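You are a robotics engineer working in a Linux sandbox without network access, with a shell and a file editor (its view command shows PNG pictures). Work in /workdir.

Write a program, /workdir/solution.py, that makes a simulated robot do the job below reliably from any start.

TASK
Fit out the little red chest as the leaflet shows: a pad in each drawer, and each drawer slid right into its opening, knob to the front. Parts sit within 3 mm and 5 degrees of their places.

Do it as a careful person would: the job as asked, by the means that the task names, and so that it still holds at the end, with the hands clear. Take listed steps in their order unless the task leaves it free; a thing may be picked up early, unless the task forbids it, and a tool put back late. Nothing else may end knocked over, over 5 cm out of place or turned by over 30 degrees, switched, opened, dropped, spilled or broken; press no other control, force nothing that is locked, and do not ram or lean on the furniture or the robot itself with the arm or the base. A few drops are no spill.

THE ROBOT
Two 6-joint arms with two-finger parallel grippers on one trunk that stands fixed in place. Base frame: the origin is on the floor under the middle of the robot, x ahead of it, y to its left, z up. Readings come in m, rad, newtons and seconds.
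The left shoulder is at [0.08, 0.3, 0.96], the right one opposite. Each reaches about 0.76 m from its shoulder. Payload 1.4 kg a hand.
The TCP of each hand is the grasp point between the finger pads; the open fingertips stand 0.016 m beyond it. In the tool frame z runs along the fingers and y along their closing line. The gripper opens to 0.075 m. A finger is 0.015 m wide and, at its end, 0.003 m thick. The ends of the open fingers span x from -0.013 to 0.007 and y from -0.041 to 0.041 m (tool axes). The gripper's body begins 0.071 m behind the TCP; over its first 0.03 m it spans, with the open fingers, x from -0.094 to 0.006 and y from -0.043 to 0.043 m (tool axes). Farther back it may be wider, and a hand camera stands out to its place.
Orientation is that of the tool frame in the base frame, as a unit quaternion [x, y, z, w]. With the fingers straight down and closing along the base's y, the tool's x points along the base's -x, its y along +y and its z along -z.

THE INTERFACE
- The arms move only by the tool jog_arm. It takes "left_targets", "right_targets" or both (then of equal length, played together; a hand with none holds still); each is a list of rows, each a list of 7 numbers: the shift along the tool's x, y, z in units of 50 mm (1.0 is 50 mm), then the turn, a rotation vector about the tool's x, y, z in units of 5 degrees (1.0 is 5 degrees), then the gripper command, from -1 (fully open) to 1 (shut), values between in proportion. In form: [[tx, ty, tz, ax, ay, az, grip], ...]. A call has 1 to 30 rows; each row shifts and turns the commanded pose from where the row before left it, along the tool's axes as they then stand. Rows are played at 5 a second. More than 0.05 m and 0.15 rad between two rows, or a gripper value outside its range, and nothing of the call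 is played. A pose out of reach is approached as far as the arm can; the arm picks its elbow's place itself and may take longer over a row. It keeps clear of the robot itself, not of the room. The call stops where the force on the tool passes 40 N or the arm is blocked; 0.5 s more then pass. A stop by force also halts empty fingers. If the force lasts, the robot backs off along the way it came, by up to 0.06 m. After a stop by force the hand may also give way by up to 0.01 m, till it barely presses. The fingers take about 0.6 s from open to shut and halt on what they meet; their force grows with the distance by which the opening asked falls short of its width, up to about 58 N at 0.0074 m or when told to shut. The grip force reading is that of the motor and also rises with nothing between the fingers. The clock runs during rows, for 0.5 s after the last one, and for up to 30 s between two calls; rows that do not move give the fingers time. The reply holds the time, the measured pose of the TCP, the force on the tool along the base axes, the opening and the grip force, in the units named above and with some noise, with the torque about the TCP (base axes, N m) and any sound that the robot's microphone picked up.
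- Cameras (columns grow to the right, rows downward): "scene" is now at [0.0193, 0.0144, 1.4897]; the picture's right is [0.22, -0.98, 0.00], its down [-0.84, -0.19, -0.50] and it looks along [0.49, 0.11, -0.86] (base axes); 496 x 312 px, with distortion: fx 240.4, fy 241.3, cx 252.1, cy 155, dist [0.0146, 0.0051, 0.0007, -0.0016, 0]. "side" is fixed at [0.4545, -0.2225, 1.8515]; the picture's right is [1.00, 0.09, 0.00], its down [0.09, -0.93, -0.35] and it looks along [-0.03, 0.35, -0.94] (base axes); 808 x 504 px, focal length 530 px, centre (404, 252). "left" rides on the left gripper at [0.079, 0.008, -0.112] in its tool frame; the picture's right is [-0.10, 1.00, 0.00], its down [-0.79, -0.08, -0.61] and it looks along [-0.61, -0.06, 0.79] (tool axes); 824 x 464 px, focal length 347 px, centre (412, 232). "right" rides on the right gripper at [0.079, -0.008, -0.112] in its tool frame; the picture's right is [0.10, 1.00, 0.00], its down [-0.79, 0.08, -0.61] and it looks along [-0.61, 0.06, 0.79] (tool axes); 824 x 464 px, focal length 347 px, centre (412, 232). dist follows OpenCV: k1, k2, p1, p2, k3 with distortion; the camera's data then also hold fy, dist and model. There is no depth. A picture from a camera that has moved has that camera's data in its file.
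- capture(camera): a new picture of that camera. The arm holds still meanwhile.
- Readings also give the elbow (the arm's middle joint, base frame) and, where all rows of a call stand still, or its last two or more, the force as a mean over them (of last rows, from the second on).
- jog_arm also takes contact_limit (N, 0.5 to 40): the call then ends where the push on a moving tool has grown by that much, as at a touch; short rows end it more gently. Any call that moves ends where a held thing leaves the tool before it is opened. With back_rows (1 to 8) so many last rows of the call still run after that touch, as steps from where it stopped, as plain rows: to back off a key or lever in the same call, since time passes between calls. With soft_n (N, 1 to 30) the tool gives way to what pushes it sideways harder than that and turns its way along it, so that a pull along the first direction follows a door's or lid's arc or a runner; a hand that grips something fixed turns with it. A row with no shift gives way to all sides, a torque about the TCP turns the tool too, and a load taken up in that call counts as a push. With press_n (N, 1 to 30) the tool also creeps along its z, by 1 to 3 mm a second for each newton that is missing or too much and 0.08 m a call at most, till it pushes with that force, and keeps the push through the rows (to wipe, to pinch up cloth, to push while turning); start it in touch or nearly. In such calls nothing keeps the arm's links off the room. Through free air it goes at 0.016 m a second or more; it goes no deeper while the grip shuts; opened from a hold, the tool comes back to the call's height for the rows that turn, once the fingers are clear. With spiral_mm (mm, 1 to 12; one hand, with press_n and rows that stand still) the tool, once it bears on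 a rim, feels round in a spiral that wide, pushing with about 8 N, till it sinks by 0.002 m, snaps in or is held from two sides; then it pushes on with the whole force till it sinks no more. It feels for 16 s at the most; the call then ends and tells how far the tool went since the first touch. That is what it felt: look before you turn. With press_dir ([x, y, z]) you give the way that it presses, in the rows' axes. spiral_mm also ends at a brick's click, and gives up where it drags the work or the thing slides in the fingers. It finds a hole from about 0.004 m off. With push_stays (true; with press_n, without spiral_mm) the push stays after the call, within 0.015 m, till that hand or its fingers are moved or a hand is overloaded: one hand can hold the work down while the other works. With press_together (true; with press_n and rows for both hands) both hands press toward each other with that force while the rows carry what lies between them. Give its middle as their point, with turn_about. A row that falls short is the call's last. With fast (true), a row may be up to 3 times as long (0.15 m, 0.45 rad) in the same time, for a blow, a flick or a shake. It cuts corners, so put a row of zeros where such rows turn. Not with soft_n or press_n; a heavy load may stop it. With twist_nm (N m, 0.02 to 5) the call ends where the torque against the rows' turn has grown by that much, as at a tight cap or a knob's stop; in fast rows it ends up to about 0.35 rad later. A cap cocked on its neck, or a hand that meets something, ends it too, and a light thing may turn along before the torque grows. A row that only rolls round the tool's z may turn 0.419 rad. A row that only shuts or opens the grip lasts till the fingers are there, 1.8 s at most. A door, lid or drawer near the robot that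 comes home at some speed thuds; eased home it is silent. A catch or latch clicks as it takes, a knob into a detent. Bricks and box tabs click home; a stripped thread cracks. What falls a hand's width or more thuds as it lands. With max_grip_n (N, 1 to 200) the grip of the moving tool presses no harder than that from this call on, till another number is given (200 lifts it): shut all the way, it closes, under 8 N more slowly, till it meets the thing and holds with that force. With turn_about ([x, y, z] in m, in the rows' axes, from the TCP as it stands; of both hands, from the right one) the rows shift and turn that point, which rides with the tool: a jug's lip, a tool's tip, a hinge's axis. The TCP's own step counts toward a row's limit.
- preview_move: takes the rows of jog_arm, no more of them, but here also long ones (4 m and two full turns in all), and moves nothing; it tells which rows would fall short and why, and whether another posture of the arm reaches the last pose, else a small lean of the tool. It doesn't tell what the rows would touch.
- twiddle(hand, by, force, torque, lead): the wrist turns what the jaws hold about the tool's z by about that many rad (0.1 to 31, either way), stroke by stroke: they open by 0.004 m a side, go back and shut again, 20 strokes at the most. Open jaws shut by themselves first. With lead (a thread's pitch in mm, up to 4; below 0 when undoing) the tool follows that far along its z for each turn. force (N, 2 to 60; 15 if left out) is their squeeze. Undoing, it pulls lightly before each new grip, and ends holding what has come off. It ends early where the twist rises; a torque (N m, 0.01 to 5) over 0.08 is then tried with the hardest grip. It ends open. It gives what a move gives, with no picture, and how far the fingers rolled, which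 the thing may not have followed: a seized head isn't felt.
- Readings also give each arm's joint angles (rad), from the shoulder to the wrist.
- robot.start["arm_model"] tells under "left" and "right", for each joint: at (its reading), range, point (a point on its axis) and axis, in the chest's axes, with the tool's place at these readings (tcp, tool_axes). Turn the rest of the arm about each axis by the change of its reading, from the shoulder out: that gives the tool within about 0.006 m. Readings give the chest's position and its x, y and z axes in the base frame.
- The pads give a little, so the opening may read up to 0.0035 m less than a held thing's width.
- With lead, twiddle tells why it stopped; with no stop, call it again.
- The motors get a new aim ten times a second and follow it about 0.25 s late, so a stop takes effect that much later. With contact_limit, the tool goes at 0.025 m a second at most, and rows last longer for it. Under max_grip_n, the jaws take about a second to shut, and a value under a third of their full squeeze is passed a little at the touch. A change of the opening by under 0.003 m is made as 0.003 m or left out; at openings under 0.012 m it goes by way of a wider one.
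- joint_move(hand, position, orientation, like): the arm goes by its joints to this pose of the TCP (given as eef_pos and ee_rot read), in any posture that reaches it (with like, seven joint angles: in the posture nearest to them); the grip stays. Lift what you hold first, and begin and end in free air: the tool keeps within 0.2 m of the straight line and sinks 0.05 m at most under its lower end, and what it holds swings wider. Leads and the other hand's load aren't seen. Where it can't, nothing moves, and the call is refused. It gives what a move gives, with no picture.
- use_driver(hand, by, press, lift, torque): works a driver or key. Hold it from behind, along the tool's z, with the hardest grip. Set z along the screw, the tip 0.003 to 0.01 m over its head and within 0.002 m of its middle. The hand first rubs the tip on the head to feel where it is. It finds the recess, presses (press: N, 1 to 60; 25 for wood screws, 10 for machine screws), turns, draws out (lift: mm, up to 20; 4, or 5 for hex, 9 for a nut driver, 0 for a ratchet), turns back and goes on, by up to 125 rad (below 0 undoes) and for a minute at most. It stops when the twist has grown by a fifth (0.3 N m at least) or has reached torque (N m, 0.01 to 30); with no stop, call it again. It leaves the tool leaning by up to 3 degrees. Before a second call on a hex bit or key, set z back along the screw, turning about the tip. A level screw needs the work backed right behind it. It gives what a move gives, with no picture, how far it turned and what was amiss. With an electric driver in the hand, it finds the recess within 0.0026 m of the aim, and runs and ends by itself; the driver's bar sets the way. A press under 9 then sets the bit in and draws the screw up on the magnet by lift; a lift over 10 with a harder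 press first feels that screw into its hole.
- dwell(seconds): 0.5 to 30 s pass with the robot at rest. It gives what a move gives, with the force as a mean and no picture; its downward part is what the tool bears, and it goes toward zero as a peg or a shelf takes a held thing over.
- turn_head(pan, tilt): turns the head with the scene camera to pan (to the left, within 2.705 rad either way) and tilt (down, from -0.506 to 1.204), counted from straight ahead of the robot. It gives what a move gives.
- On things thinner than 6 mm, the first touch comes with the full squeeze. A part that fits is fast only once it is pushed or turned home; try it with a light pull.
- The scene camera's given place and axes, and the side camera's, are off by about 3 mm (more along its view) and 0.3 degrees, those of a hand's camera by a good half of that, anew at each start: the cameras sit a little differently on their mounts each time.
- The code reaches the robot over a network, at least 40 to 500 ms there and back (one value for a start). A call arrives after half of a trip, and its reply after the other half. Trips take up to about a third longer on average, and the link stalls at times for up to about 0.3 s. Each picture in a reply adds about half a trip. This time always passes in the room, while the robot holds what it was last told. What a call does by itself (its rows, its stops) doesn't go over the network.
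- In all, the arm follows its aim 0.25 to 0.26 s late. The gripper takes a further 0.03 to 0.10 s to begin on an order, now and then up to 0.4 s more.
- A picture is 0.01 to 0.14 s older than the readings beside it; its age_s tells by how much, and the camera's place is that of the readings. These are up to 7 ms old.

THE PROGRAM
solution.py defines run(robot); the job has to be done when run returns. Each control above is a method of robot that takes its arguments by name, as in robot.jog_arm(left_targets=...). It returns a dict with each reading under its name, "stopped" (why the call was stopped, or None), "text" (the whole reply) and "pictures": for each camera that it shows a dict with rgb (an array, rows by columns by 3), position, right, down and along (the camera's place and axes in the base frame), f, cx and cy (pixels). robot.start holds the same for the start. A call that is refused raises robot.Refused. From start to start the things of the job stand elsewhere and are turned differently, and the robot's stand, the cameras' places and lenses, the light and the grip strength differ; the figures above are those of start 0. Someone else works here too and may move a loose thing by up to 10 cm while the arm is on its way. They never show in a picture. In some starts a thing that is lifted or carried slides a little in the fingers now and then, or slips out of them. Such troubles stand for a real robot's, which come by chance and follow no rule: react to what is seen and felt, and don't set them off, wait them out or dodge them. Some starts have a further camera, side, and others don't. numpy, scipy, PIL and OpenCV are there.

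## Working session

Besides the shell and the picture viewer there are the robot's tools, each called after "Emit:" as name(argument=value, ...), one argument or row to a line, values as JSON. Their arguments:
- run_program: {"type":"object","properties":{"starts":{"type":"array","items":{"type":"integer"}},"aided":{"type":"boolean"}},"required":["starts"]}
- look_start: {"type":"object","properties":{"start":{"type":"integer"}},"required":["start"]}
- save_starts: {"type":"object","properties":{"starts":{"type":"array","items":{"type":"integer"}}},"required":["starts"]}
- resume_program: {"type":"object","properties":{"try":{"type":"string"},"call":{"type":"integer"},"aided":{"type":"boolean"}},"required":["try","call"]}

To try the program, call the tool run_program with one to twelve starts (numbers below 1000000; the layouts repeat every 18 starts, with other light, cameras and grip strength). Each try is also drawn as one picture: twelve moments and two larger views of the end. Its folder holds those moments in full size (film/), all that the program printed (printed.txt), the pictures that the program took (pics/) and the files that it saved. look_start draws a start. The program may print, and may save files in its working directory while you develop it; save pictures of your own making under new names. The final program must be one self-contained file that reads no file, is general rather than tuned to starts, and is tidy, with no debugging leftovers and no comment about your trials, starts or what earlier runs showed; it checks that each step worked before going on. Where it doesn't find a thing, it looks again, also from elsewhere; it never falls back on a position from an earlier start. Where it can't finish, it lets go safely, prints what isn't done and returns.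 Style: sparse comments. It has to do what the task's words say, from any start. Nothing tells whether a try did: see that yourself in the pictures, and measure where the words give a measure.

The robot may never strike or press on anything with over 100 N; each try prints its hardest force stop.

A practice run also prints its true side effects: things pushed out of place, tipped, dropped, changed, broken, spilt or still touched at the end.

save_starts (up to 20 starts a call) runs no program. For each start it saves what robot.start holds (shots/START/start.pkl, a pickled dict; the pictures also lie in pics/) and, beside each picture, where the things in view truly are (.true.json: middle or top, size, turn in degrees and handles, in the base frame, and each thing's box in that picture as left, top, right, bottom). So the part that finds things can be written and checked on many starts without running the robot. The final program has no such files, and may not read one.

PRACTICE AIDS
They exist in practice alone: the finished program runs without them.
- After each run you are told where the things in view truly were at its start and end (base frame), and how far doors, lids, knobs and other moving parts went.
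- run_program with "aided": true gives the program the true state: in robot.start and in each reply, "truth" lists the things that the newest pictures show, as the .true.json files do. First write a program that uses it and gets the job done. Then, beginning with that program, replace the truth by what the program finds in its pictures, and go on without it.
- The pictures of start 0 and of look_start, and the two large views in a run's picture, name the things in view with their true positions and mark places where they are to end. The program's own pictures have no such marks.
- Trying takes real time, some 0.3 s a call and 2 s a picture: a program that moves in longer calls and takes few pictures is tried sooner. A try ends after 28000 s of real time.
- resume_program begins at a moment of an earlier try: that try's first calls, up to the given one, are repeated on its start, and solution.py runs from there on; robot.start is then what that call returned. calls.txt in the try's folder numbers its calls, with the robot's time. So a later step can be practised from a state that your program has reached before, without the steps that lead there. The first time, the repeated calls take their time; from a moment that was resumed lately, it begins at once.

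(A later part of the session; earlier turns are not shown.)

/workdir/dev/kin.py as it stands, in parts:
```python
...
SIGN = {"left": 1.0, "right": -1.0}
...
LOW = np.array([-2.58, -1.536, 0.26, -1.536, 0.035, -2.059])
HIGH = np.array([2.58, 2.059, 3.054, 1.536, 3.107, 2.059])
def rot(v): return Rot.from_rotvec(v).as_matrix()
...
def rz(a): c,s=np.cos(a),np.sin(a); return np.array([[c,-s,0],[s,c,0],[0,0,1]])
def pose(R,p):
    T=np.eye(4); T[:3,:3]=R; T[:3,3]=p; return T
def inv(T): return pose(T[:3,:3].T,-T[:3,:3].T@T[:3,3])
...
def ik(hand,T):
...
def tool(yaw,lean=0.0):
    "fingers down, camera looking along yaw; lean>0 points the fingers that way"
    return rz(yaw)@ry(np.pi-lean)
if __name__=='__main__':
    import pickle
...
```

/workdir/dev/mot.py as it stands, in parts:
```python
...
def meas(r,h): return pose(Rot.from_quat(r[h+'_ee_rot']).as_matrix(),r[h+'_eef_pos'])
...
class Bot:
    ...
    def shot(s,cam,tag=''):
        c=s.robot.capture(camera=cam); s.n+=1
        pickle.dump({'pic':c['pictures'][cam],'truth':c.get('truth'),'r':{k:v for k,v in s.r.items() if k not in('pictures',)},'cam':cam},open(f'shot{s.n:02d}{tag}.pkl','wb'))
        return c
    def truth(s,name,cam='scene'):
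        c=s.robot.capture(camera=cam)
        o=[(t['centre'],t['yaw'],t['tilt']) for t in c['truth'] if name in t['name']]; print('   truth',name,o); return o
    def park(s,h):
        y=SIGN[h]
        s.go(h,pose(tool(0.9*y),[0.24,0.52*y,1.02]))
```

Emit:
run_program(
  starts=[16],
  aided=true,
)

```text
start 16: the program ran to its end; ended at 53 s after 45 calls; force stops 0; side effects: none; picture: runs/003_start16/film.png
truly, at the start (base frame, m): drawer chest case middle [0.543, -0.002, 0.785], turned -79.0 degrees; card drawer middle [0.393, -0.301, 0.755], turned -61.0 degrees; brooch pad middle [0.496, 0.193, 0.751], turned 93.0 degrees; card drawer middle [0.285, 0.114, 0.755], turned -85.0 degrees; brooch pad middle [0.577, -0.312, 0.751], turned -81.0 degrees; card drawer middle [0.295, -0.104, 0.755], turned -84.0 degrees; ring pad middle [0.571, 0.272, 0.751], turned -85.0 degrees; card drawer middle [0.298, 0.198, 0.755], turned -83.0 degrees; ring pad middle [0.529, -0.144, 0.751], turned -87.0 degrees
truly, at the end (base frame, m): drawer chest case middle [0.548, 0.003, 0.785], turned -84.0 degrees; card drawer middle [0.393, -0.301, 0.755], turned -61.0 degrees; brooch pad middle [0.496, 0.193, 0.751], turned 93.0 degrees; card drawer middle [0.285, 0.114, 0.755], turned -85.0 degrees; brooch pad middle [0.577, -0.312, 0.751], turned -81.0 degrees; card drawer middle [0.295, -0.104, 0.755], turned -84.0 degrees; ring pad middle [0.571, 0.272, 0.751], turned -85.0 degrees; card drawer middle [0.298, 0.198, 0.755], turned -83.0 degrees; ring pad middle [0.529, -0.144, 0.751], turned -87.0 degrees; movement cover middle [0.435, -0.5, 0.756], turned 0.0 degrees; leaflet middle [0.762, -0.135, 0.873], turned -96.0 degrees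; long divider middle [0.455, -0.59, 0.761], turned 0.0 degrees; parts rest middle [0.46, -0.5, 0.747], turned 0.0 degrees; short divider middle [0.455, -0.635, 0.761], turned 0.0 degrees; divider rack middle [0.455, -0.635, 0.748], turned -90.0 degrees; wing knob middle [0.505, -0.5, 0.759], turned -90.0 degrees
one [-3.4, 4.5, 0.7] 0.0749 0.1
left 14.7 at [ 0.4654 -0.0197  0.8023] err [-4.6 -1.7  2.3] [-0.1  0.7 -0.2] None [-4.4, 4.3, 1.3] 0.0749 0.1
left 16.4 at [ 0.4695 -0.0191  0.7941] err [-0.5 -1.1  4.1] [ 0.  -0.6  0. ] None [-5.3, 3.6, 0.4] 0.0749 0.1
left 18.4 at [0.4562 0.0277 0.7961] err [-3.8 -2.3 -3.9] [ 0.3  0.4 -0. ] None [6.4, -5.4, -1.1] 0.0749 0.1
left 20.6 at [0.4005 0.0319 0.8619] err [0.5 1.9 1.9] [ 0.1 -0.5 -0.1] None [-8.8, 5.4, -1.5] 0.0749 0.1
left 23.0 at [ 0.3009 -0.0991  0.8636] err [0.9 0.9 3.6] [-0.3 -0.5  0.1] None [-6.4, 9.4, -2.3] 0.0749 0.2
left 24.1 at [ 0.2831 -0.1057  0.8175] err [ 3.1 -1.7  7.5] [-0.8 -0.7  0.1] None [2.3, -2.7, 2.5] 0.0749 0.0
left 27.8 at [ 0.2916 -0.1044  0.811 ] err [ 1.6 -0.4  1. ] [-0.3 -0.2  0.6] None [1.2, -1.4, 0.1] 0.0749 0.0
left 31.3 at [0.3979 0.19   0.8554] err [-2.1  0.  -4.6] [ 0.3  0.7 -0.5] None [1.6, -0.7, -2.4] 0.0749 0.2
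left 32.9 at [0.4878 0.1879 0.8148] err [-2.2 -2.1  4.8] [-0.1  0.2 -0. ] None [0.5, -0.8, 0.3] 0.0749 0.0
left 34.8 at [0.5575 0.2706 0.8138] err [-2.5  0.6  3.8] [0.2 0.5 0.3] None [-8.3, 0.3, 0.0] 0.0749 0.0
left 37.2 at [0.4991 0.0998 0.8928] err [-0.9 -0.2 -7.2] [-0.1  0.8 -0.4] None [4.6, -1.4, -0.2] 0.0749 0.2
left 39.1 at [0.5169 0.0402 0.8781] err [-13.1  35.2   8.1] [ 0.4 -0.1 10.4] None [-0.2, 0.5, 0.6] 0.0749 0.0
left 41.2 at [0.5182 0.0391 0.8616] err [-11.8  34.1  31.6] [ 0.1 -0.8 10.5] stopped in row 2 (left hand): the force on the tool changed by as much as was asked; the commanded pose now lies on the row's line, as far along as the tool got [-5.6, 4.5, -2.0] 0.0749 0.0
   truth chest [([0.548, 0.003, 0.785], -84.0, 0)]
left 43.2 at [0.5219 0.0369 0.8652] err [ 3.7 -2.2  9.6] [-0.7 -0.8 -0.2] None [-1.0, 0.4, 0.7] 0.0749 0.1
left 45.0 at [0.5185 0.0368 0.8547] err [ 0.3 -2.3 -0.9] [-0.4  0.3 -0.4] None [5.3, -2.6, 0.0] 0.0749 0.0
   truth chest [([0.548, 0.003, 0.785], -84.0, 0)]
left 47.0 at [0.5209 0.036  0.8601] err [ 2.7 -3.1  4.5] [-0.8 -0.5 -0.6] None [-0.4, -0.5, 0.0] 0.0749 0.1
   truth chest [([0.548, 0.003, 0.785], -84.0, 0)]
left 49.1 at [0.5161 0.0382 0.8518] err [-2.1 -0.9 -3.8] [-0.4  0.7 -0.5] None [2.3, -1.5, -0.5] 0.0749 0.0
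   truth chest [([0.548, 0.003, 0.785], -84.0, 0)]
left 51.1 at [0.4924 0.0256 0.8744] err [ 14.2 -13.5  18.8] [-3.7 -4.  -0.4] None [-2.9, 1.6, 1.6] 0.0749 0.1
   truth chest [([0.536, 0.001, 0.795], -84.0, 14)]
left 53.0 at [0.479  0.034  0.9244] err [ 0.8 -5.1  8.8] [-1.3 -0.7 -0.4] None [5.3, -3.1, 2.7] 0.0749 0.0
```

```bash
cd /workdir; ls runs/003_start16 runs/003_start16/pics | tr '\n' ' '; cat > dev/sheet.py <<'E'
import sys,pickle,numpy as np,cv2
def load(f):
    if f.endswith('.pkl'):
        d=pickle.load(open(f,'rb')); return d['pic']['rgb'][...,::-1]
    return cv2.imread(f)
if __name__=='__main__':
    out,cols,scale=sys.argv[1],int(sys.argv[2]),float(sys.argv[3]); ims=[]
    for f in sys.argv[4:]:
        im=load(f)
        if im.shape[1]==824: im=im[::-1,::-1]
        im=cv2.resize(im,(int(824*scale),int(464*scale)),interpolation=cv2.INTER_AREA).copy()
        cv2.putText(im,f.split('/')[-1][:-4],(5,15),0,0.5,(0,255,255),1); ims.append(im)
    while len(ims)%cols: ims.append(ims[0]*0)
    cv2.imwrite(out,np.vstack([np.hstack(ims[i:i+cols]) for i in range(0,len(ims),cols)]))
E
python3 dev/sheet.py dev/a.png 2 1 runs/003_start16/shot0[3-9].pkl runs/003_start16/shot11.pkl
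```

```text
runs/003_start16: calls.txt film film.png pics printed.txt shot01.pkl shot02.pkl shot03.pkl shot04.pkl shot05.pkl shot06.pkl shot07.pkl shot08.pkl shot09.pkl shot10.pkl shot11.pkl shot12.pkl shot13.pkl shot14.pkl shot15.pkl shot16.pkl solution.py  runs/003_start16/pics: 000_left.json 000_left.png 000_right.json 000_right.png 000_scene.json 000_scene.png 000_side.json 000_side.png 004_scene.json 004_scene.png 008_left.json 008_left.png 010_left.json 010_left.png 012_left.json 012_left.png 014_left.json 014_left.png 017_left.json 017_left.png 019_left.json 019_left.png 023_left.json 023_left.png 025_left.json 025_left.png 029_left.json 029_left.png 031_left.json 031_left.png 034_scene.json 034_scene.png 036_left.json 036_left.png 038_left.json 038_left.png 039_side.json 039_side.png 040_side.json 040_side.png 044_side.json 044_side.png 046_side.json 046_side.png 049_side.json 049_side.png 051_side.json 051_side.png 052_left.json 052_left.png 
```

View /workdir/dev/a.png

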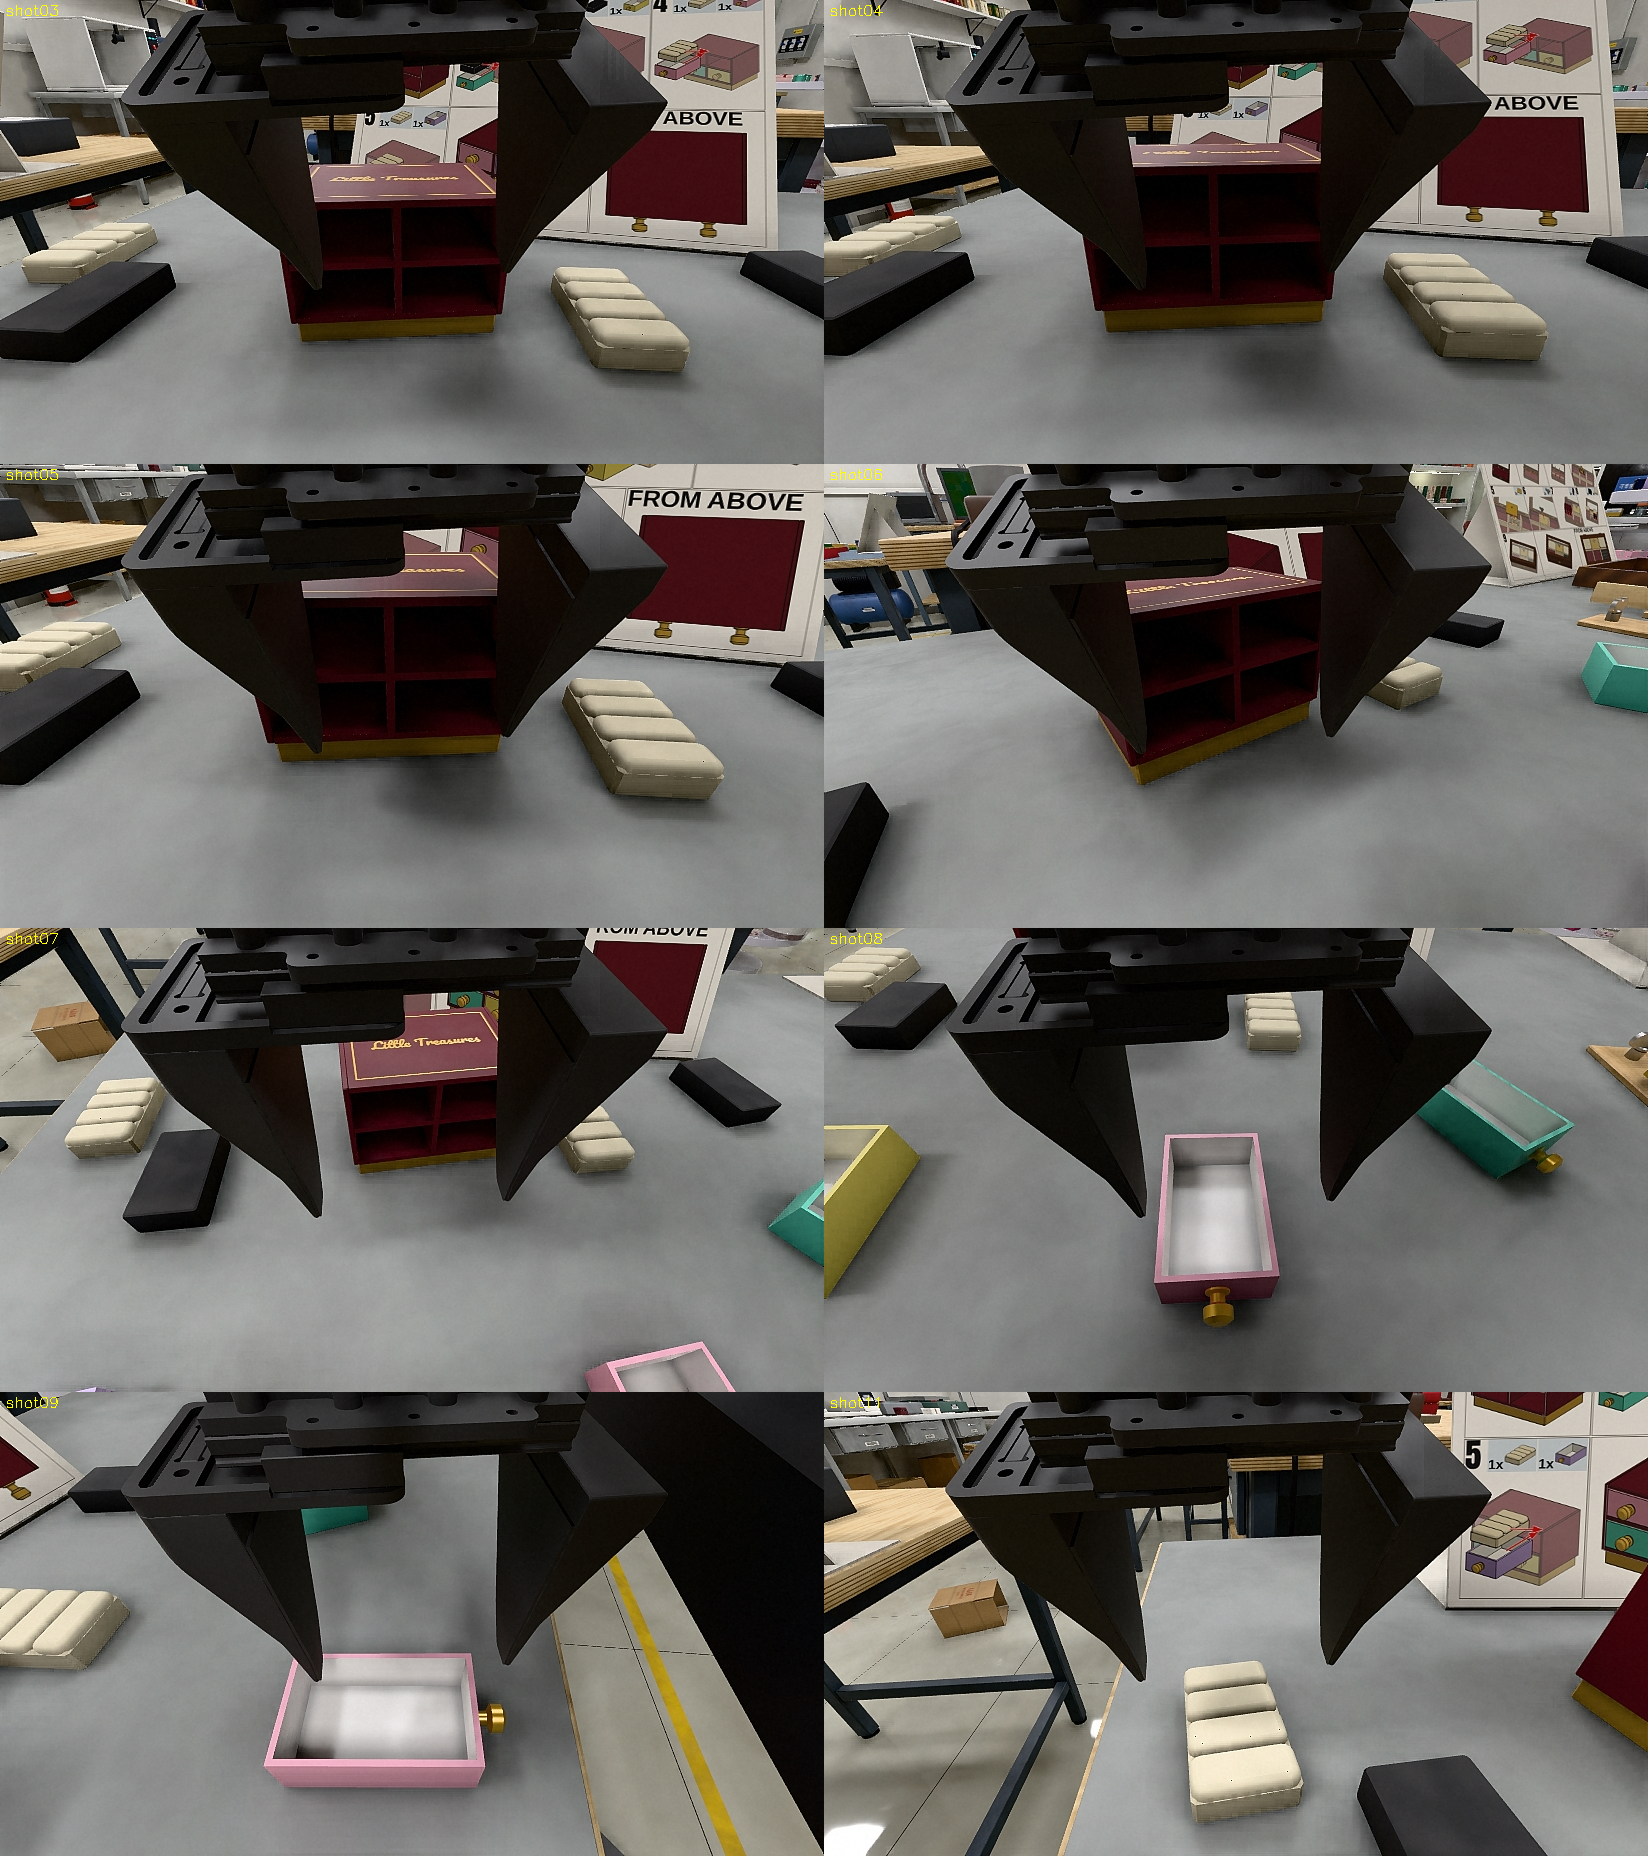

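```bash
cd /workdir; cat > dev/zoom.py <<'E'
import sys,numpy as np,cv2
from sheet import load
def zoom(f,x0,y0,x1,y1,k,gamma=1.0,flip=True):
    im=load(f)
    if flip and im.shape[1]==824: im=im[::-1,::-1]
    im=cv2.resize(np.ascontiguousarray(im[y0:y1,x0:x1]),None,fx=k,fy=k,interpolation=cv2.INTER_CUBIC)
    im=(255*(im/255.)**gamma).astype(np.uint8)
    for x in range((x0+19)//20*20,x1,20): cv2.putText(im,str(x),(int((x-x0+.5)*k)-10,12),0,0.4,(0,255,0),1); cv2.line(im,(int((x-x0+.5)*k),14),(int((x-x0+.5)*k),22),(0,255,0))
    for y in range((y0+19)//20*20,y1,20): cv2.putText(im,str(y),(10,int((y-y0+.5)*k)+4),0,0.4,(0,255,0),1); cv2.line(im,(0,int((y-y0+.5)*k)),(8,int((y-y0+.5)*k)),(0,255,0))
    return im
if __name__=='__main__':
    a=sys.argv; cv2.imwrite(a[1],zoom(a[2],*map(int,a[3:8]),float(a[8]) if len(a)>8 else 1))
E
cd dev; python3 -c "
from zoom import *
a=zoom('../runs/003_start16/shot02.pkl',280,150,540,380,4,0.5)
b=zoom('../runs/003_start16/shot08.pkl',310,190,480,420,4,1)
cv2.imwrite('a.png',np.hstack([a,b]))"
```

```text
(no output)
```

View /workdir/dev/a.png

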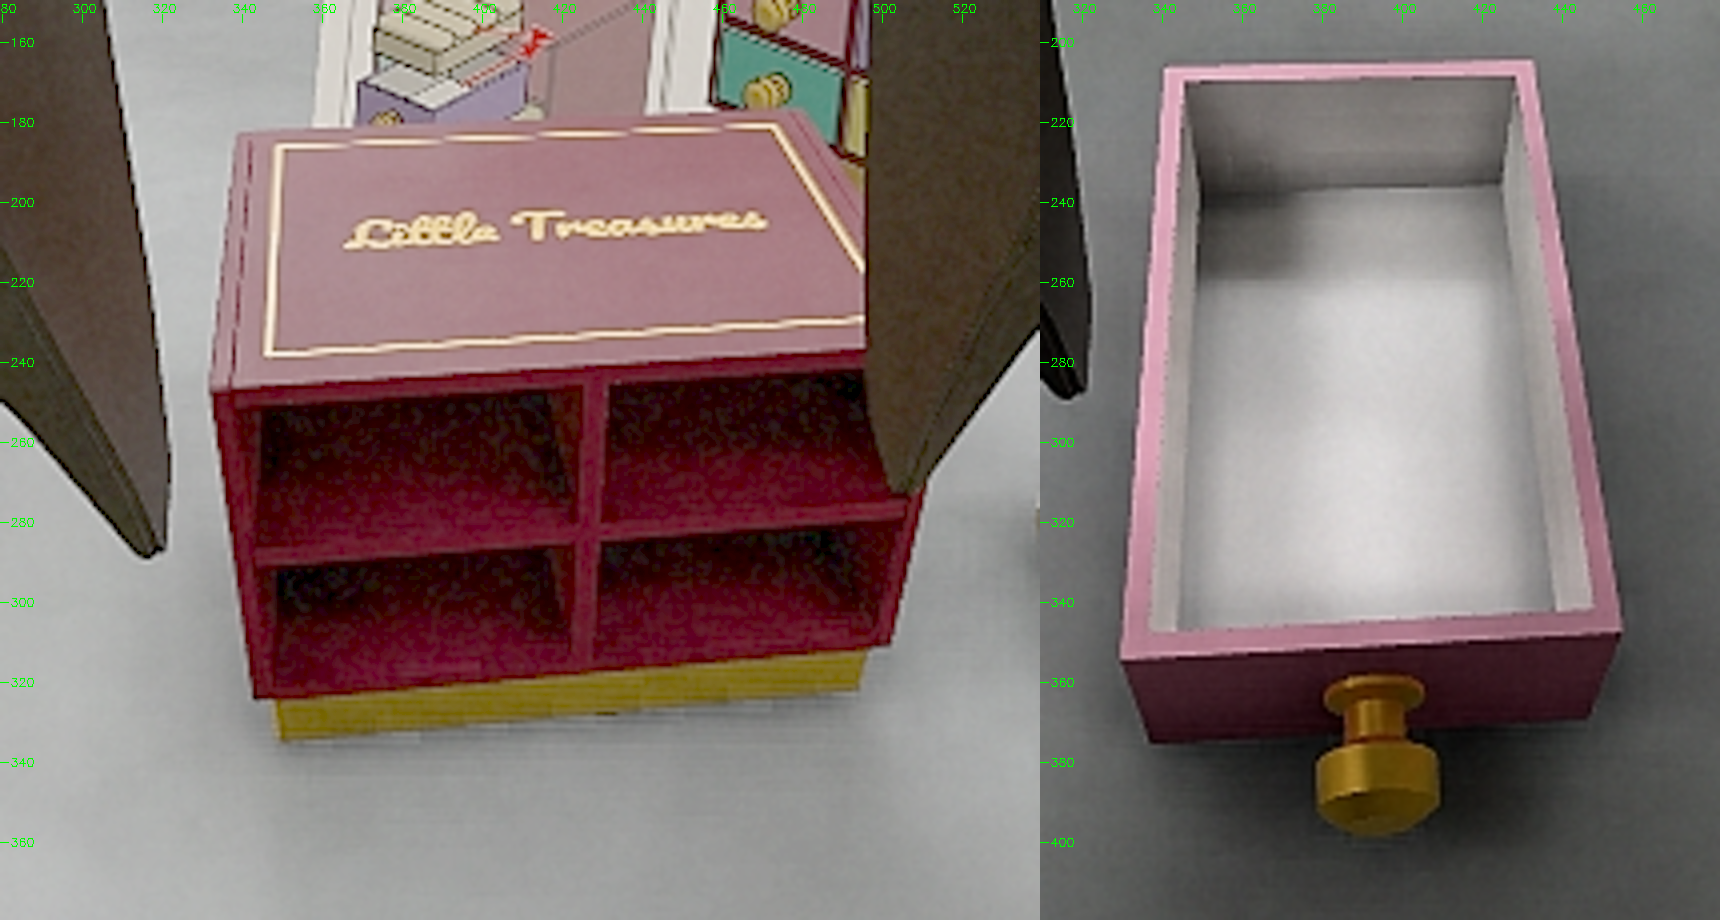

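```bash
cd /workdir/dev; cat > dims0.py <<'E'
import numpy as np,pickle
from kin import *
from scipy.optimize import least_squares
np.set_printoptions(precision=2,suppress=True,linewidth=160)
def cam(f):
    p=pickle.load(open(f,'rb'))['pic']; return pose(np.c_[p['right'],p['down'],p['along']],p['position']),p
def proj(Tco,P):
    X=P@Tco[:3,:3].T+Tco[:3,3]; return 346.7*X[:,:2]/X[:,2:]+[411.5,231.5]
def px(pts,x0,y0,off,k=4): 
    a=np.array(pts,float); return np.c_[823-(x0+(a[:,0]-off)/k-.5),463-(y0+a[:,1]/k-.5)]
Tc,p=cam('../runs/003_start16/shot08.pkl')
uv=px([(1164,66),(1533,59),(1621,630),(1120,659),(1185,81),(1516,76),(1592,608),(1148,632),(1150,742),(1590,717)],310,190,1040)
T0=inv(Tc)@pose(rz(np.radians(-84)),[0.302,-0.104,0.74])
def f(x):
    W=0.028;L,tw,tl,H=x[6:]/1000
    P=np.array([[-W,L,H],[W,L,H],[W,-L,H],[-W,-L,H],[-W+tw,L-tl,H],[W-tw,L-tl,H],[W-tw,-L+tl,H],[-W+tw,-L+tl,H],[-W,-L,0],[W,-L,0]])
    return (proj(T0@pose(rot(x[:3]),x[3:6]/1000),P)-uv).ravel()
r=least_squares(f,np.r_[np.zeros(6),45,3,3,30]); print(np.degrees(r.x[:3]),r.x[3:],r.fun.std())
Tc,p=cam('../runs/003_start16/shot02.pkl')
pts=[(238,135),(795,110),(212,392),(254,699),(889,645),(276,741),(858,689),(278,149),(772,125),(269,354),(236,408),(584,385),(608,383),(577,526),(601,524),(575,543),(599,541),(252,548),(255,565),(904,502),(902,519)]
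uv=px(pts,280,150,0)
T0=inv(Tc)@pose(rz(np.radians(-79)),[0.543,-0.002,0.74])
def f(x):
    W,D,H=0.0635,0.047,0.091
    zb,pi,gx,gy,tw,tt,td,s0,s1,H2=x[6:]/1000
    P=np.array([[-W,D,H2],[W,D,H2],[-W,-D,H2],[-W,-D,zb],[W,-D,zb],[-W+pi,-D+pi,0],[W-pi,-D+pi,0],[-gx,gy,H2],[gx,gy,H2],[-gx,-gy,H2],[-W+tw,-D,H2-tt],[-td/2,-D,H2-tt],[td/2,-D,H2-tt],[-td/2,-D,s1],[td/2,-D,s1],[-td/2,-D,s0],[td/2,-D,s0],[-W+tw,-D,s1],[-W+tw,-D,s0],[W-tw,-D,s1],[W-tw,-D,s0]])
    return (proj(T0@pose(rot(x[:3]),x[3:6]/1000),P)-uv).ravel()
r=least_squares(f,np.r_[np.zeros(6),16,2,55,40,3,3,3,50,54,91]); print(np.degrees(r.x[:3]),r.x[3:6],'zb,pi,gx,gy,tw,tt,td,s0,s1,H',r.x[6:],r.fun.std())
E
python3 dims0.py; python3 -c "
from zoom import *
a=zoom('../runs/003_start16/shot05.pkl',250,100,520,310,4,0.4)
b=zoom('../runs/003_start16/shot11.pkl',340,240,500,450,4,1)
cv2.imwrite('a.png',np.hstack([a,b]))"
```

```text
[-1.08  2.19 -1.63] [-10.22   0.22   4.1   44.85   2.99   2.92  28.91] 0.19833552325514298
[-1.18  2.81 -0.55] [-9.44 -0.75 -5.33] zb,pi,gx,gy,tw,tt,td,s0,s1,H [16.    2.77 54.52 38.56  3.25  3.99  4.34 50.56 54.73 90.49] 0.34558623077624645
```

View /workdir/dev/a.png

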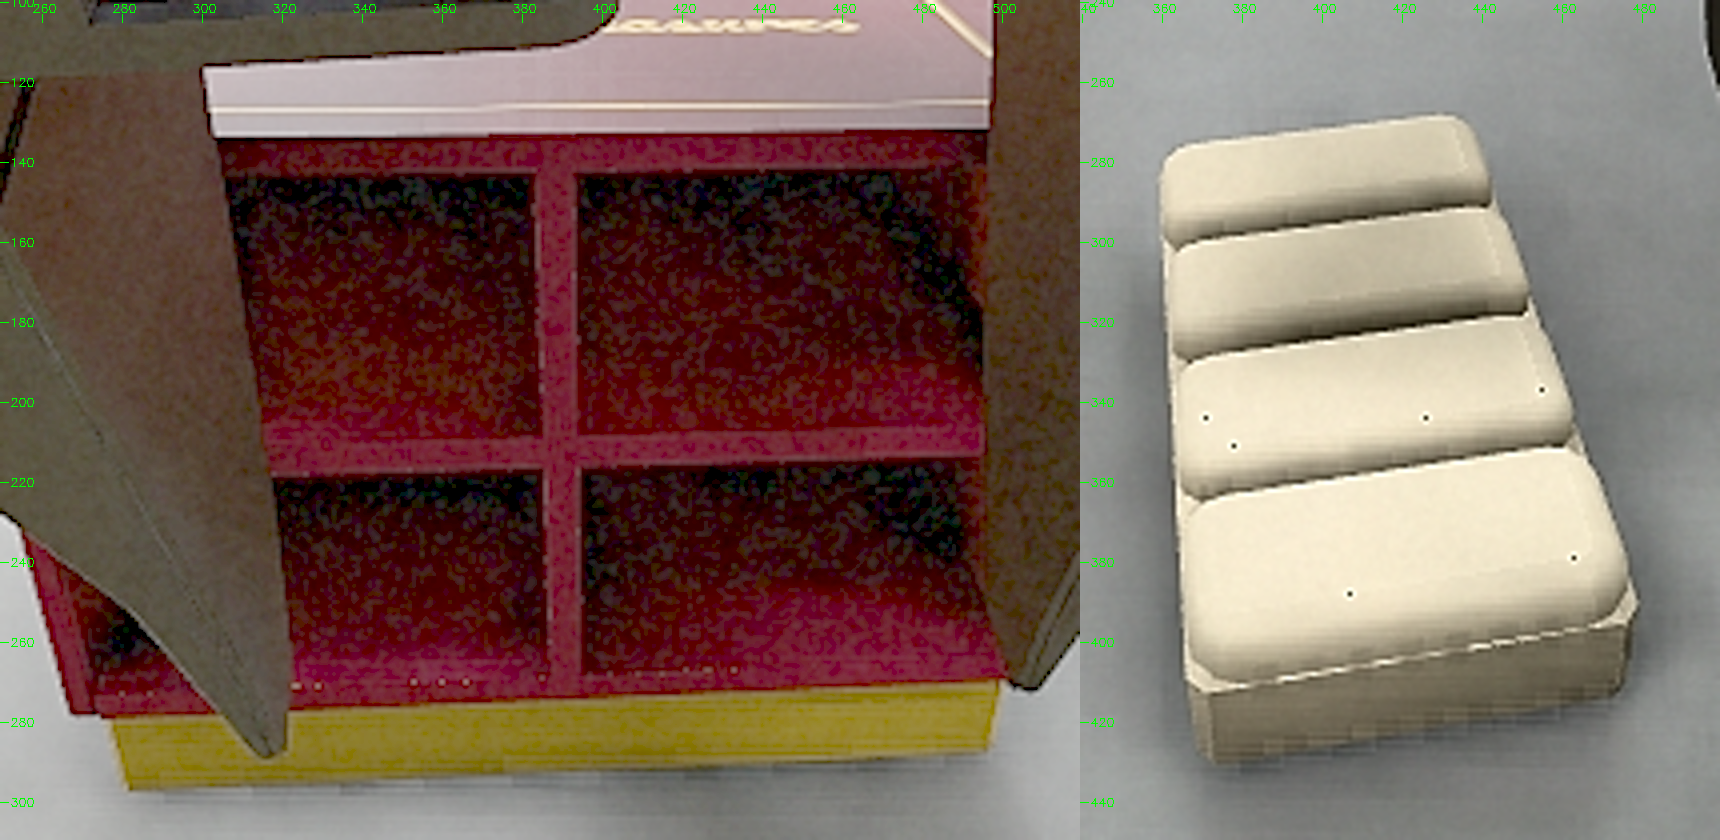

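```bash
cd /workdir; cat >> dev/mot.py <<'E'
def look_pose(hand,eye,target,up=(0,0,1)):
    C=CAM[hand]; z=np.array(target,float)-eye; z/=np.linalg.norm(z); x=np.cross(up,z); x/=np.linalg.norm(x)
    return pose(np.c_[x,np.cross(z,x),z],eye)@inv(C)
CAM={}
def cams(st):
    for h in SIGN:
        p=st['pictures'][h]; CAM[h]=inv(meas(st,h))@pose(np.c_[p['right'],p['down'],p['along']],p['position'])
def chk(h,T):
    q=ik(h,T); 
    if q is None or (q<LOW).any() or (q>HIGH).any(): print('UNREACHABLE',h,T[:3,3],q)
    return T
E
cat > solution.py <<'E'
import sys
sys.path.insert(0,'/workdir/dev')
from mot import *
def run(robot):
    b=Bot(robot); cams(robot.start)
    b.park('left'); h='right'
    go=lambda T,**k: b.go(h,chk(h,T),**k)
    # chest at 0.318,-0.173 yaw -4: turn with open fingers on top
    go(pose(tool(0),[0.318,-0.173,0.90])); b.shot(h)
    for z in (0.86,0.85,0.84,0.835): go(pose(tool(0),[0.322,-0.173,z]),step=0.01)
    b.shot(h); b.truth('chest','side')
    for a in (0.3,0.6):
        go(pose(tool(a),[0.322,-0.173,0.835]),ang=0.05); b.truth('chest','side')
    go(pose(tool(0.6),[0.352,-0.173,0.835]),step=0.01); b.truth('chest','side')
    go(pose(tool(0.6),[0.352,-0.173,0.90])); b.truth('chest','side')
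    # ring pad at 0.46,-0.186; brooch pad at 0.61,-0.415
    go(pose(tool(0,0.5),[0.55,-0.415,0.86]),g=1)
    go(pose(tool(0,0.5),[0.60,-0.415,0.81])); b.shot(h)
    for z in (0.785,0.775,0.768): go(pose(tool(0,0.5),[0.60,-0.415,z]),step=0.01)
    b.shot(h); b.truth('brooch','side')
    go(pose(tool(0,0.5),[0.55,-0.415,0.768]),step=0.01); b.truth('brooch','side'); b.shot(h)
    go(pose(tool(0,0.5),[0.55,-0.415,0.86]))
    # gripper seen by the other hand
    go(pose(tool(0,0),[0.36,-0.08,0.98]),g=-1); b.shot(h,'open')
    T=pose(tool(-1.3,0.7),[0.38,0.14,0.90]); b.go('left',chk('left',T)); b.shot('left','grip')
    go(pose(tool(1.2,0),[0.36,-0.08,0.98])); b.shot('left','grip')
    go(pose(tool(-1.2,0),[0.36,-0.08,0.98])); b.shot('left','grip')
    go(pose(tool(0.2,0),[0.36,-0.08,0.98]),g=1); b.shot('left','grip'); b.shot('scene')
    b.park('left')
    for g in (1,0.5,0,-0.3,-0.5,-1):
        go(pose(tool(0,0),[0.36,-0.08,0.98]),g=g); b.shot(h,'open')
E
```

```text
(no output)
```

Emit:
run_program(
  starts=[8],
  aided=true,
)

```text
start 8: the program ran to its end; ended at 66 s after 53 calls; force stops 0; side effects: none; picture: runs/004_start8/film.png
truly, at the start (base frame, m): drawer chest case middle [0.318, -0.173, 0.785], turned -4.0 degrees; card drawer middle [0.36, -0.399, 0.755], turned 64.0 degrees; brooch pad middle [0.451, 0.004, 0.751], turned -58.0 degrees; card drawer middle [0.3, -0.001, 0.755], turned -117.0 degrees; brooch pad middle [0.61, -0.415, 0.751], turned -63.0 degrees; card drawer middle [0.353, -0.294, 0.755], turned -90.0 degrees; ring pad middle [0.577, 0.116, 0.751], turned -74.0 degrees; card drawer middle [0.301, 0.127, 0.755], turned -96.0 degrees; ring pad middle [0.46, -0.186, 0.751], turned -131.0 degrees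; movement cover middle [0.435, -0.6, 0.756], turned 0.0 degrees; parts rest middle [0.46, -0.6, 0.747], turned 0.0 degrees; wing knob middle [0.505, -0.6, 0.759], turned -90.0 degrees
truly, at the end (base frame, m): drawer chest case middle [0.318, -0.174, 0.785], turned -3.0 degrees; card drawer middle [0.36, -0.399, 0.755], turned 64.0 degrees; brooch pad middle [0.451, 0.004, 0.751], turned -58.0 degrees; card drawer middle [0.3, -0.001, 0.755], turned -117.0 degrees; brooch pad middle [0.595, -0.413, 0.751], turned -63.0 degrees; card drawer middle [0.353, -0.294, 0.755], turned -90.0 degrees; ring pad middle [0.577, 0.116, 0.751], turned -74.0 degrees; card drawer middle [0.301, 0.127, 0.755], turned -96.0 degrees; ring pad middle [0.46, -0.186, 0.751], turned -131.0 degrees; leaflet middle [0.767, -0.076, 0.873], turned -89.0 degrees
-1.5] None [-9.9, -2.1, 8.8] 0.0747 0.0
   truth chest [([0.321, -0.174, 0.788], -4.0, 4)]
right 19.3 at [ 0.3506 -0.1696  0.8938] err [-1.4  3.4 -6.2] [ 0.2  0.8 -0.3] None [-0.8, -0.8, -2.3] 0.075 0.1
   truth chest [([0.318, -0.174, 0.785], -3.0, 0)]
right 22.5 at [ 0.5458 -0.4138  0.8618] err [-4.2  1.2  1.8] [-0.5  0.4  0.2] None [-5.1, 1.3, -0.8] 0.0 40.5
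right 23.9 at [ 0.6003 -0.4172  0.8154] err [ 0.3 -2.2  5.4] [-0.3 -0.5  0.3] None [-10.7, 2.2, 1.0] 0.0 40.0
right 25.5 at [ 0.6028 -0.4167  0.7956] err [ 2.8 -1.7 10.6] [-0.3 -0.8  0.3] None [0.2, -0.7, 2.5] 0.0 40.7
right 26.6 at [ 0.6029 -0.4168  0.7846] err [ 2.9 -1.8  9.6] [-0.2 -0.5  0.2] None [-0.2, -0.7, 2.4] 0.0 39.7
right 27.6 at [ 0.6045 -0.4171  0.7818] err [ 4.5 -2.1 13.8] [-0.3 -1.   0.3] None [-1.2, -0.5, 3.1] 0.0 40.6
   truth brooch [([0.451, 0.004, 0.751], -58.0, 0), ([0.61, -0.415, 0.751], -63.0, 0)]
right 29.9 at [ 0.5697 -0.4171  0.7806] err [19.7 -2.1 12.6] [-0.9 -4.1  0.1] None [5.7, -1.4, 0.9] 0.0 40.5
   truth brooch [([0.451, 0.004, 0.751], -58.0, 0), ([0.596, -0.413, 0.749], -63.0, 0)]
right 32.3 at [ 0.5479 -0.4131  0.8519] err [-2.1  1.9 -8.1] [0.5 0.8 0. ] None [6.0, -1.9, -1.3] 0.0 40.7
right 35.8 at [ 0.3609 -0.0837  0.9814] err [ 0.9 -3.7  1.4] [ 0.1 -0.6  0.5] None [-4.4, -2.8, -2.4] 0.075 0.1
left 40.6 at [0.3753 0.1423 0.8977] err [-4.7  2.3 -2.3] [0.5 0.6 0.6] None [-5.5, 2.6, -0.2] 0.075 0.1
right 43.7 at [ 0.3611 -0.081   0.9762] err [ 1.1 -1.  -3.8] [-0.3  0.5 -0.3] None [5.1, 3.8, 2.5] 0.075 0.1
right 48.8 at [ 0.3591 -0.0794  0.9772] err [-0.9  0.6 -2.8] [-0.2  0.4  0.3] None [1.5, 1.0, 0.3] 0.075 0.2
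right 52.4 at [ 0.3605 -0.0815  0.9816] err [ 0.5 -1.5  1.6] [ 0.2 -0.4 -0.7] None [4.0, 2.3, 1.5] 0.0 40.6
left 57.5 at [0.2386 0.5169 1.0188] err [-1.4 -3.1 -1.2] [ 0.  -0.4 -0.4] None [-0.2, -0.7, -0.6] 0.075 0.0
right 58.6 at [ 0.359  -0.0786  0.978 ] err [-1.   1.4 -2. ] [-0.3  0.3  0.5] None [3.4, 1.8, 1.2] 0.0 40.5
right 60.0 at [ 0.3586 -0.079   0.9767] err [-1.4  1.  -3.3] [-0.3  0.5  0.5] None [4.3, 2.7, 1.1] 0.0191 0.0
right 61.4 at [ 0.3585 -0.0791  0.9768] err [-1.5  0.9 -3.2] [-0.3  0.5  0.5] None [1.6, 2.8, 0.9] 0.037 0.0
right 62.9 at [ 0.3584 -0.0792  0.9763] err [-1.6  0.8 -3.7] [-0.3  0.5  0.5] None [4.0, 1.6, 0.7] 0.049 0.1
right 64.2 at [ 0.3583 -0.0791  0.9763] err [-1.7  0.9 -3.7] [-0.3  0.5  0.3] None [0.9, 1.0, -1.0] 0.0559 0.1
right 65.7 at [ 0.3584 -0.0792  0.9764] err [-1.6  0.8 -3.6] [-0.3  0.5  0.3] None [3.7, 2.5, 0.9] 0.075 0.0
```

```bash
cd /workdir; head -20 runs/004_start8/printed.txt | cut -c1-150; cd runs/004_start8; ls *.pkl | tr '\n' ' '; cd ../..; python3 dev/sheet.py dev/a.png 2 1 runs/004_start8/shot02.pkl runs/004_start8/shot09.pkl runs/004_start8/shot*grip.pkl
```

```text
left 4.2 at [0.2389 0.5177 1.0201] err [-1.1 -2.3  0.1] [ 0.2 -0.2 -0.1] None [-1.2, -2.5, -1.8] 0.075 0.0
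right 6.1 at [ 0.321  -0.1724  0.904 ] err [3.  0.6 4. ] [ 0.7 -0.3  0.2] None [-1.8, -1.4, 0.8] 0.075 0.1
right 8.1 at [ 0.323  -0.1711  0.8633] err [1.  1.9 3.3] [ 0.7 -0.3  0.2] None [-1.0, -0.4, 1.9] 0.075 0.1
right 9.2 at [ 0.3233 -0.1711  0.8534] err [1.3 1.9 3.4] [ 0.7 -0.3  0.2] None [-1.0, -0.2, 2.8] 0.075 0.1
right 10.3 at [ 0.3234 -0.1713  0.846 ] err [1.4 1.7 6. ] [ 0.6 -0.3  0.1] None [0.3, 0.3, 3.3] 0.075 0.0
right 11.2 at [ 0.3237 -0.1715  0.8454] err [ 1.7  1.5 10.4] [ 0.6 -0.5  0.1] None [2.3, 1.3, 6.8] 0.075 0.0
   truth chest [([0.318, -0.173, 0.785], -4.0, 0)]
right 13.7 at [ 0.3152 -0.1738  0.8454] err [-6.8 -0.8 10.4] [-0.2  1.  -1.2] None [-2.2, 0.0, 7.2] 0.075 0.1
   truth chest [([0.318, -0.173, 0.785], -4.0, 0)]
right 16.1 at [ 0.3074 -0.179   0.8466] err [-14.6  -6.   11.6] [-1.3  3.  -1.5] None [-0.3, 0.8, 6.4] 0.075 0.0
   truth chest [([0.318, -0.174, 0.785], -4.0, 0)]
right 17.7 at [ 0.3159 -0.1815  0.8489] err [-36.1  -8.5  13.9] [-2.8  7.  -1.5] None [-9.9, -2.1, 8.8] 0.0747 0.0
   truth chest [([0.321, -0.174, 0.788], -4.0, 4)]
right 19.3 at [ 0.3506 -0.1696  0.8938] err [-1.4  3.4 -6.2] [ 0.2  0.8 -0.3] None [-0.8, -0.8, -2.3] 0.075 0.1
   truth chest [([0.318, -0.174, 0.785], -3.0, 0)]
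right 22.5 at [ 0.5458 -0.4138  0.8618] err [-4.2  1.2  1.8] [-0.5  0.4  0.2] None [-5.1, 1.3, -0.8] 0.0 40.5
right 23.9 at [ 0.6003 -0.4172  0.8154] err [ 0.3 -2.2  5.4] [-0.3 -0.5  0.3] None [-10.7, 2.2, 1.0] 0.0 40.0
right 25.5 at [ 0.6028 -0.4167  0.7956] err [ 2.8 -1.7 10.6] [-0.3 -0.8  0.3] None [0.2, -0.7, 2.5] 0.0 40.7
right 26.6 at [ 0.6029 -0.4168  0.7846] err [ 2.9 -1.8  9.6] [-0.2 -0.5  0.2] None [-0.2, -0.7, 2.4] 0.0 39.7
right 27.6 at [ 0.6045 -0.4171  0.7818] err [ 4.5 -2.1 13.8] [-0.3 -1.   0.3] None [-1.2, -0.5, 3.1] 0.0 40.6
shot01.pkl shot02.pkl shot03.pkl shot04.pkl shot05.pkl shot06open.pkl shot07grip.pkl shot08grip.pkl shot09grip.pkl shot10grip.pkl shot11.pkl shot12open.pkl shot13open.pkl shot14open.pkl shot15open.pkl shot16open.pkl shot17open.pkl Traceback (most recent call last):
  File "/workdir/dev/sheet.py", line 9, in <module>
    im=load(f)
  File "/workdir/dev/sheet.py", line 4, in load
    d=pickle.load(open(f,'rb')); return d['pic']['rgb'][...,::-1]
                  ~~~~^^^^^^^^
FileNotFoundError: [Errno 2] No such file or directory: 'runs/004_start8/shot09.pkl'
```

View /workdir/dev/a.png

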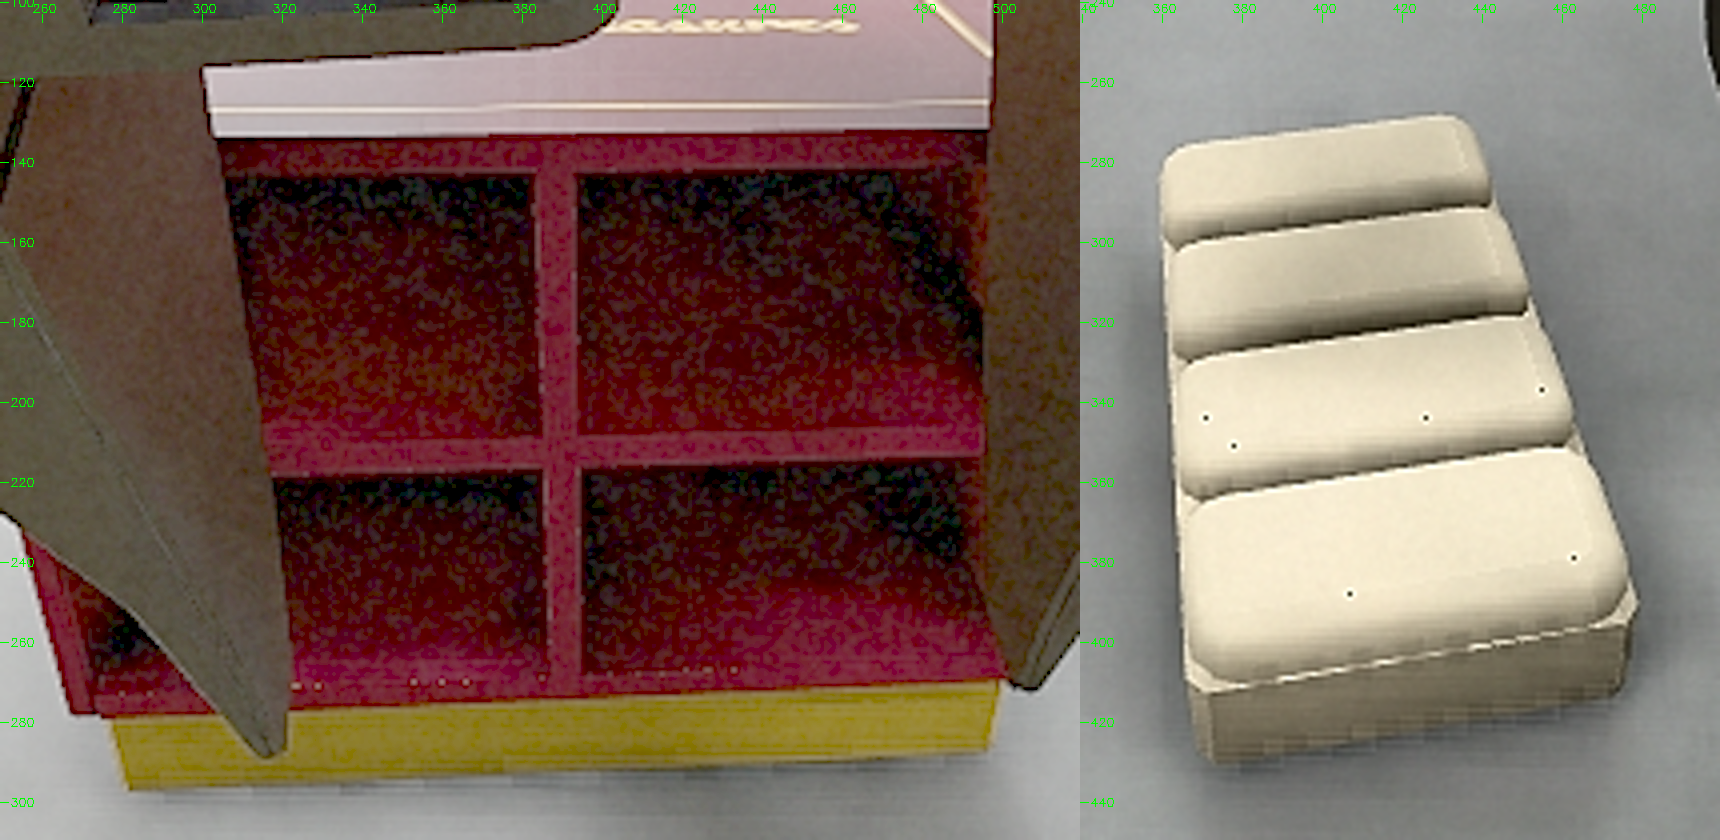

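```bash
cd /workdir; python3 dev/sheet.py dev/a.png 2 0.9 runs/004_start8/shot02.pkl runs/004_start8/shot05.pkl runs/004_start8/shot*grip.pkl
```

```text
(no output)
```

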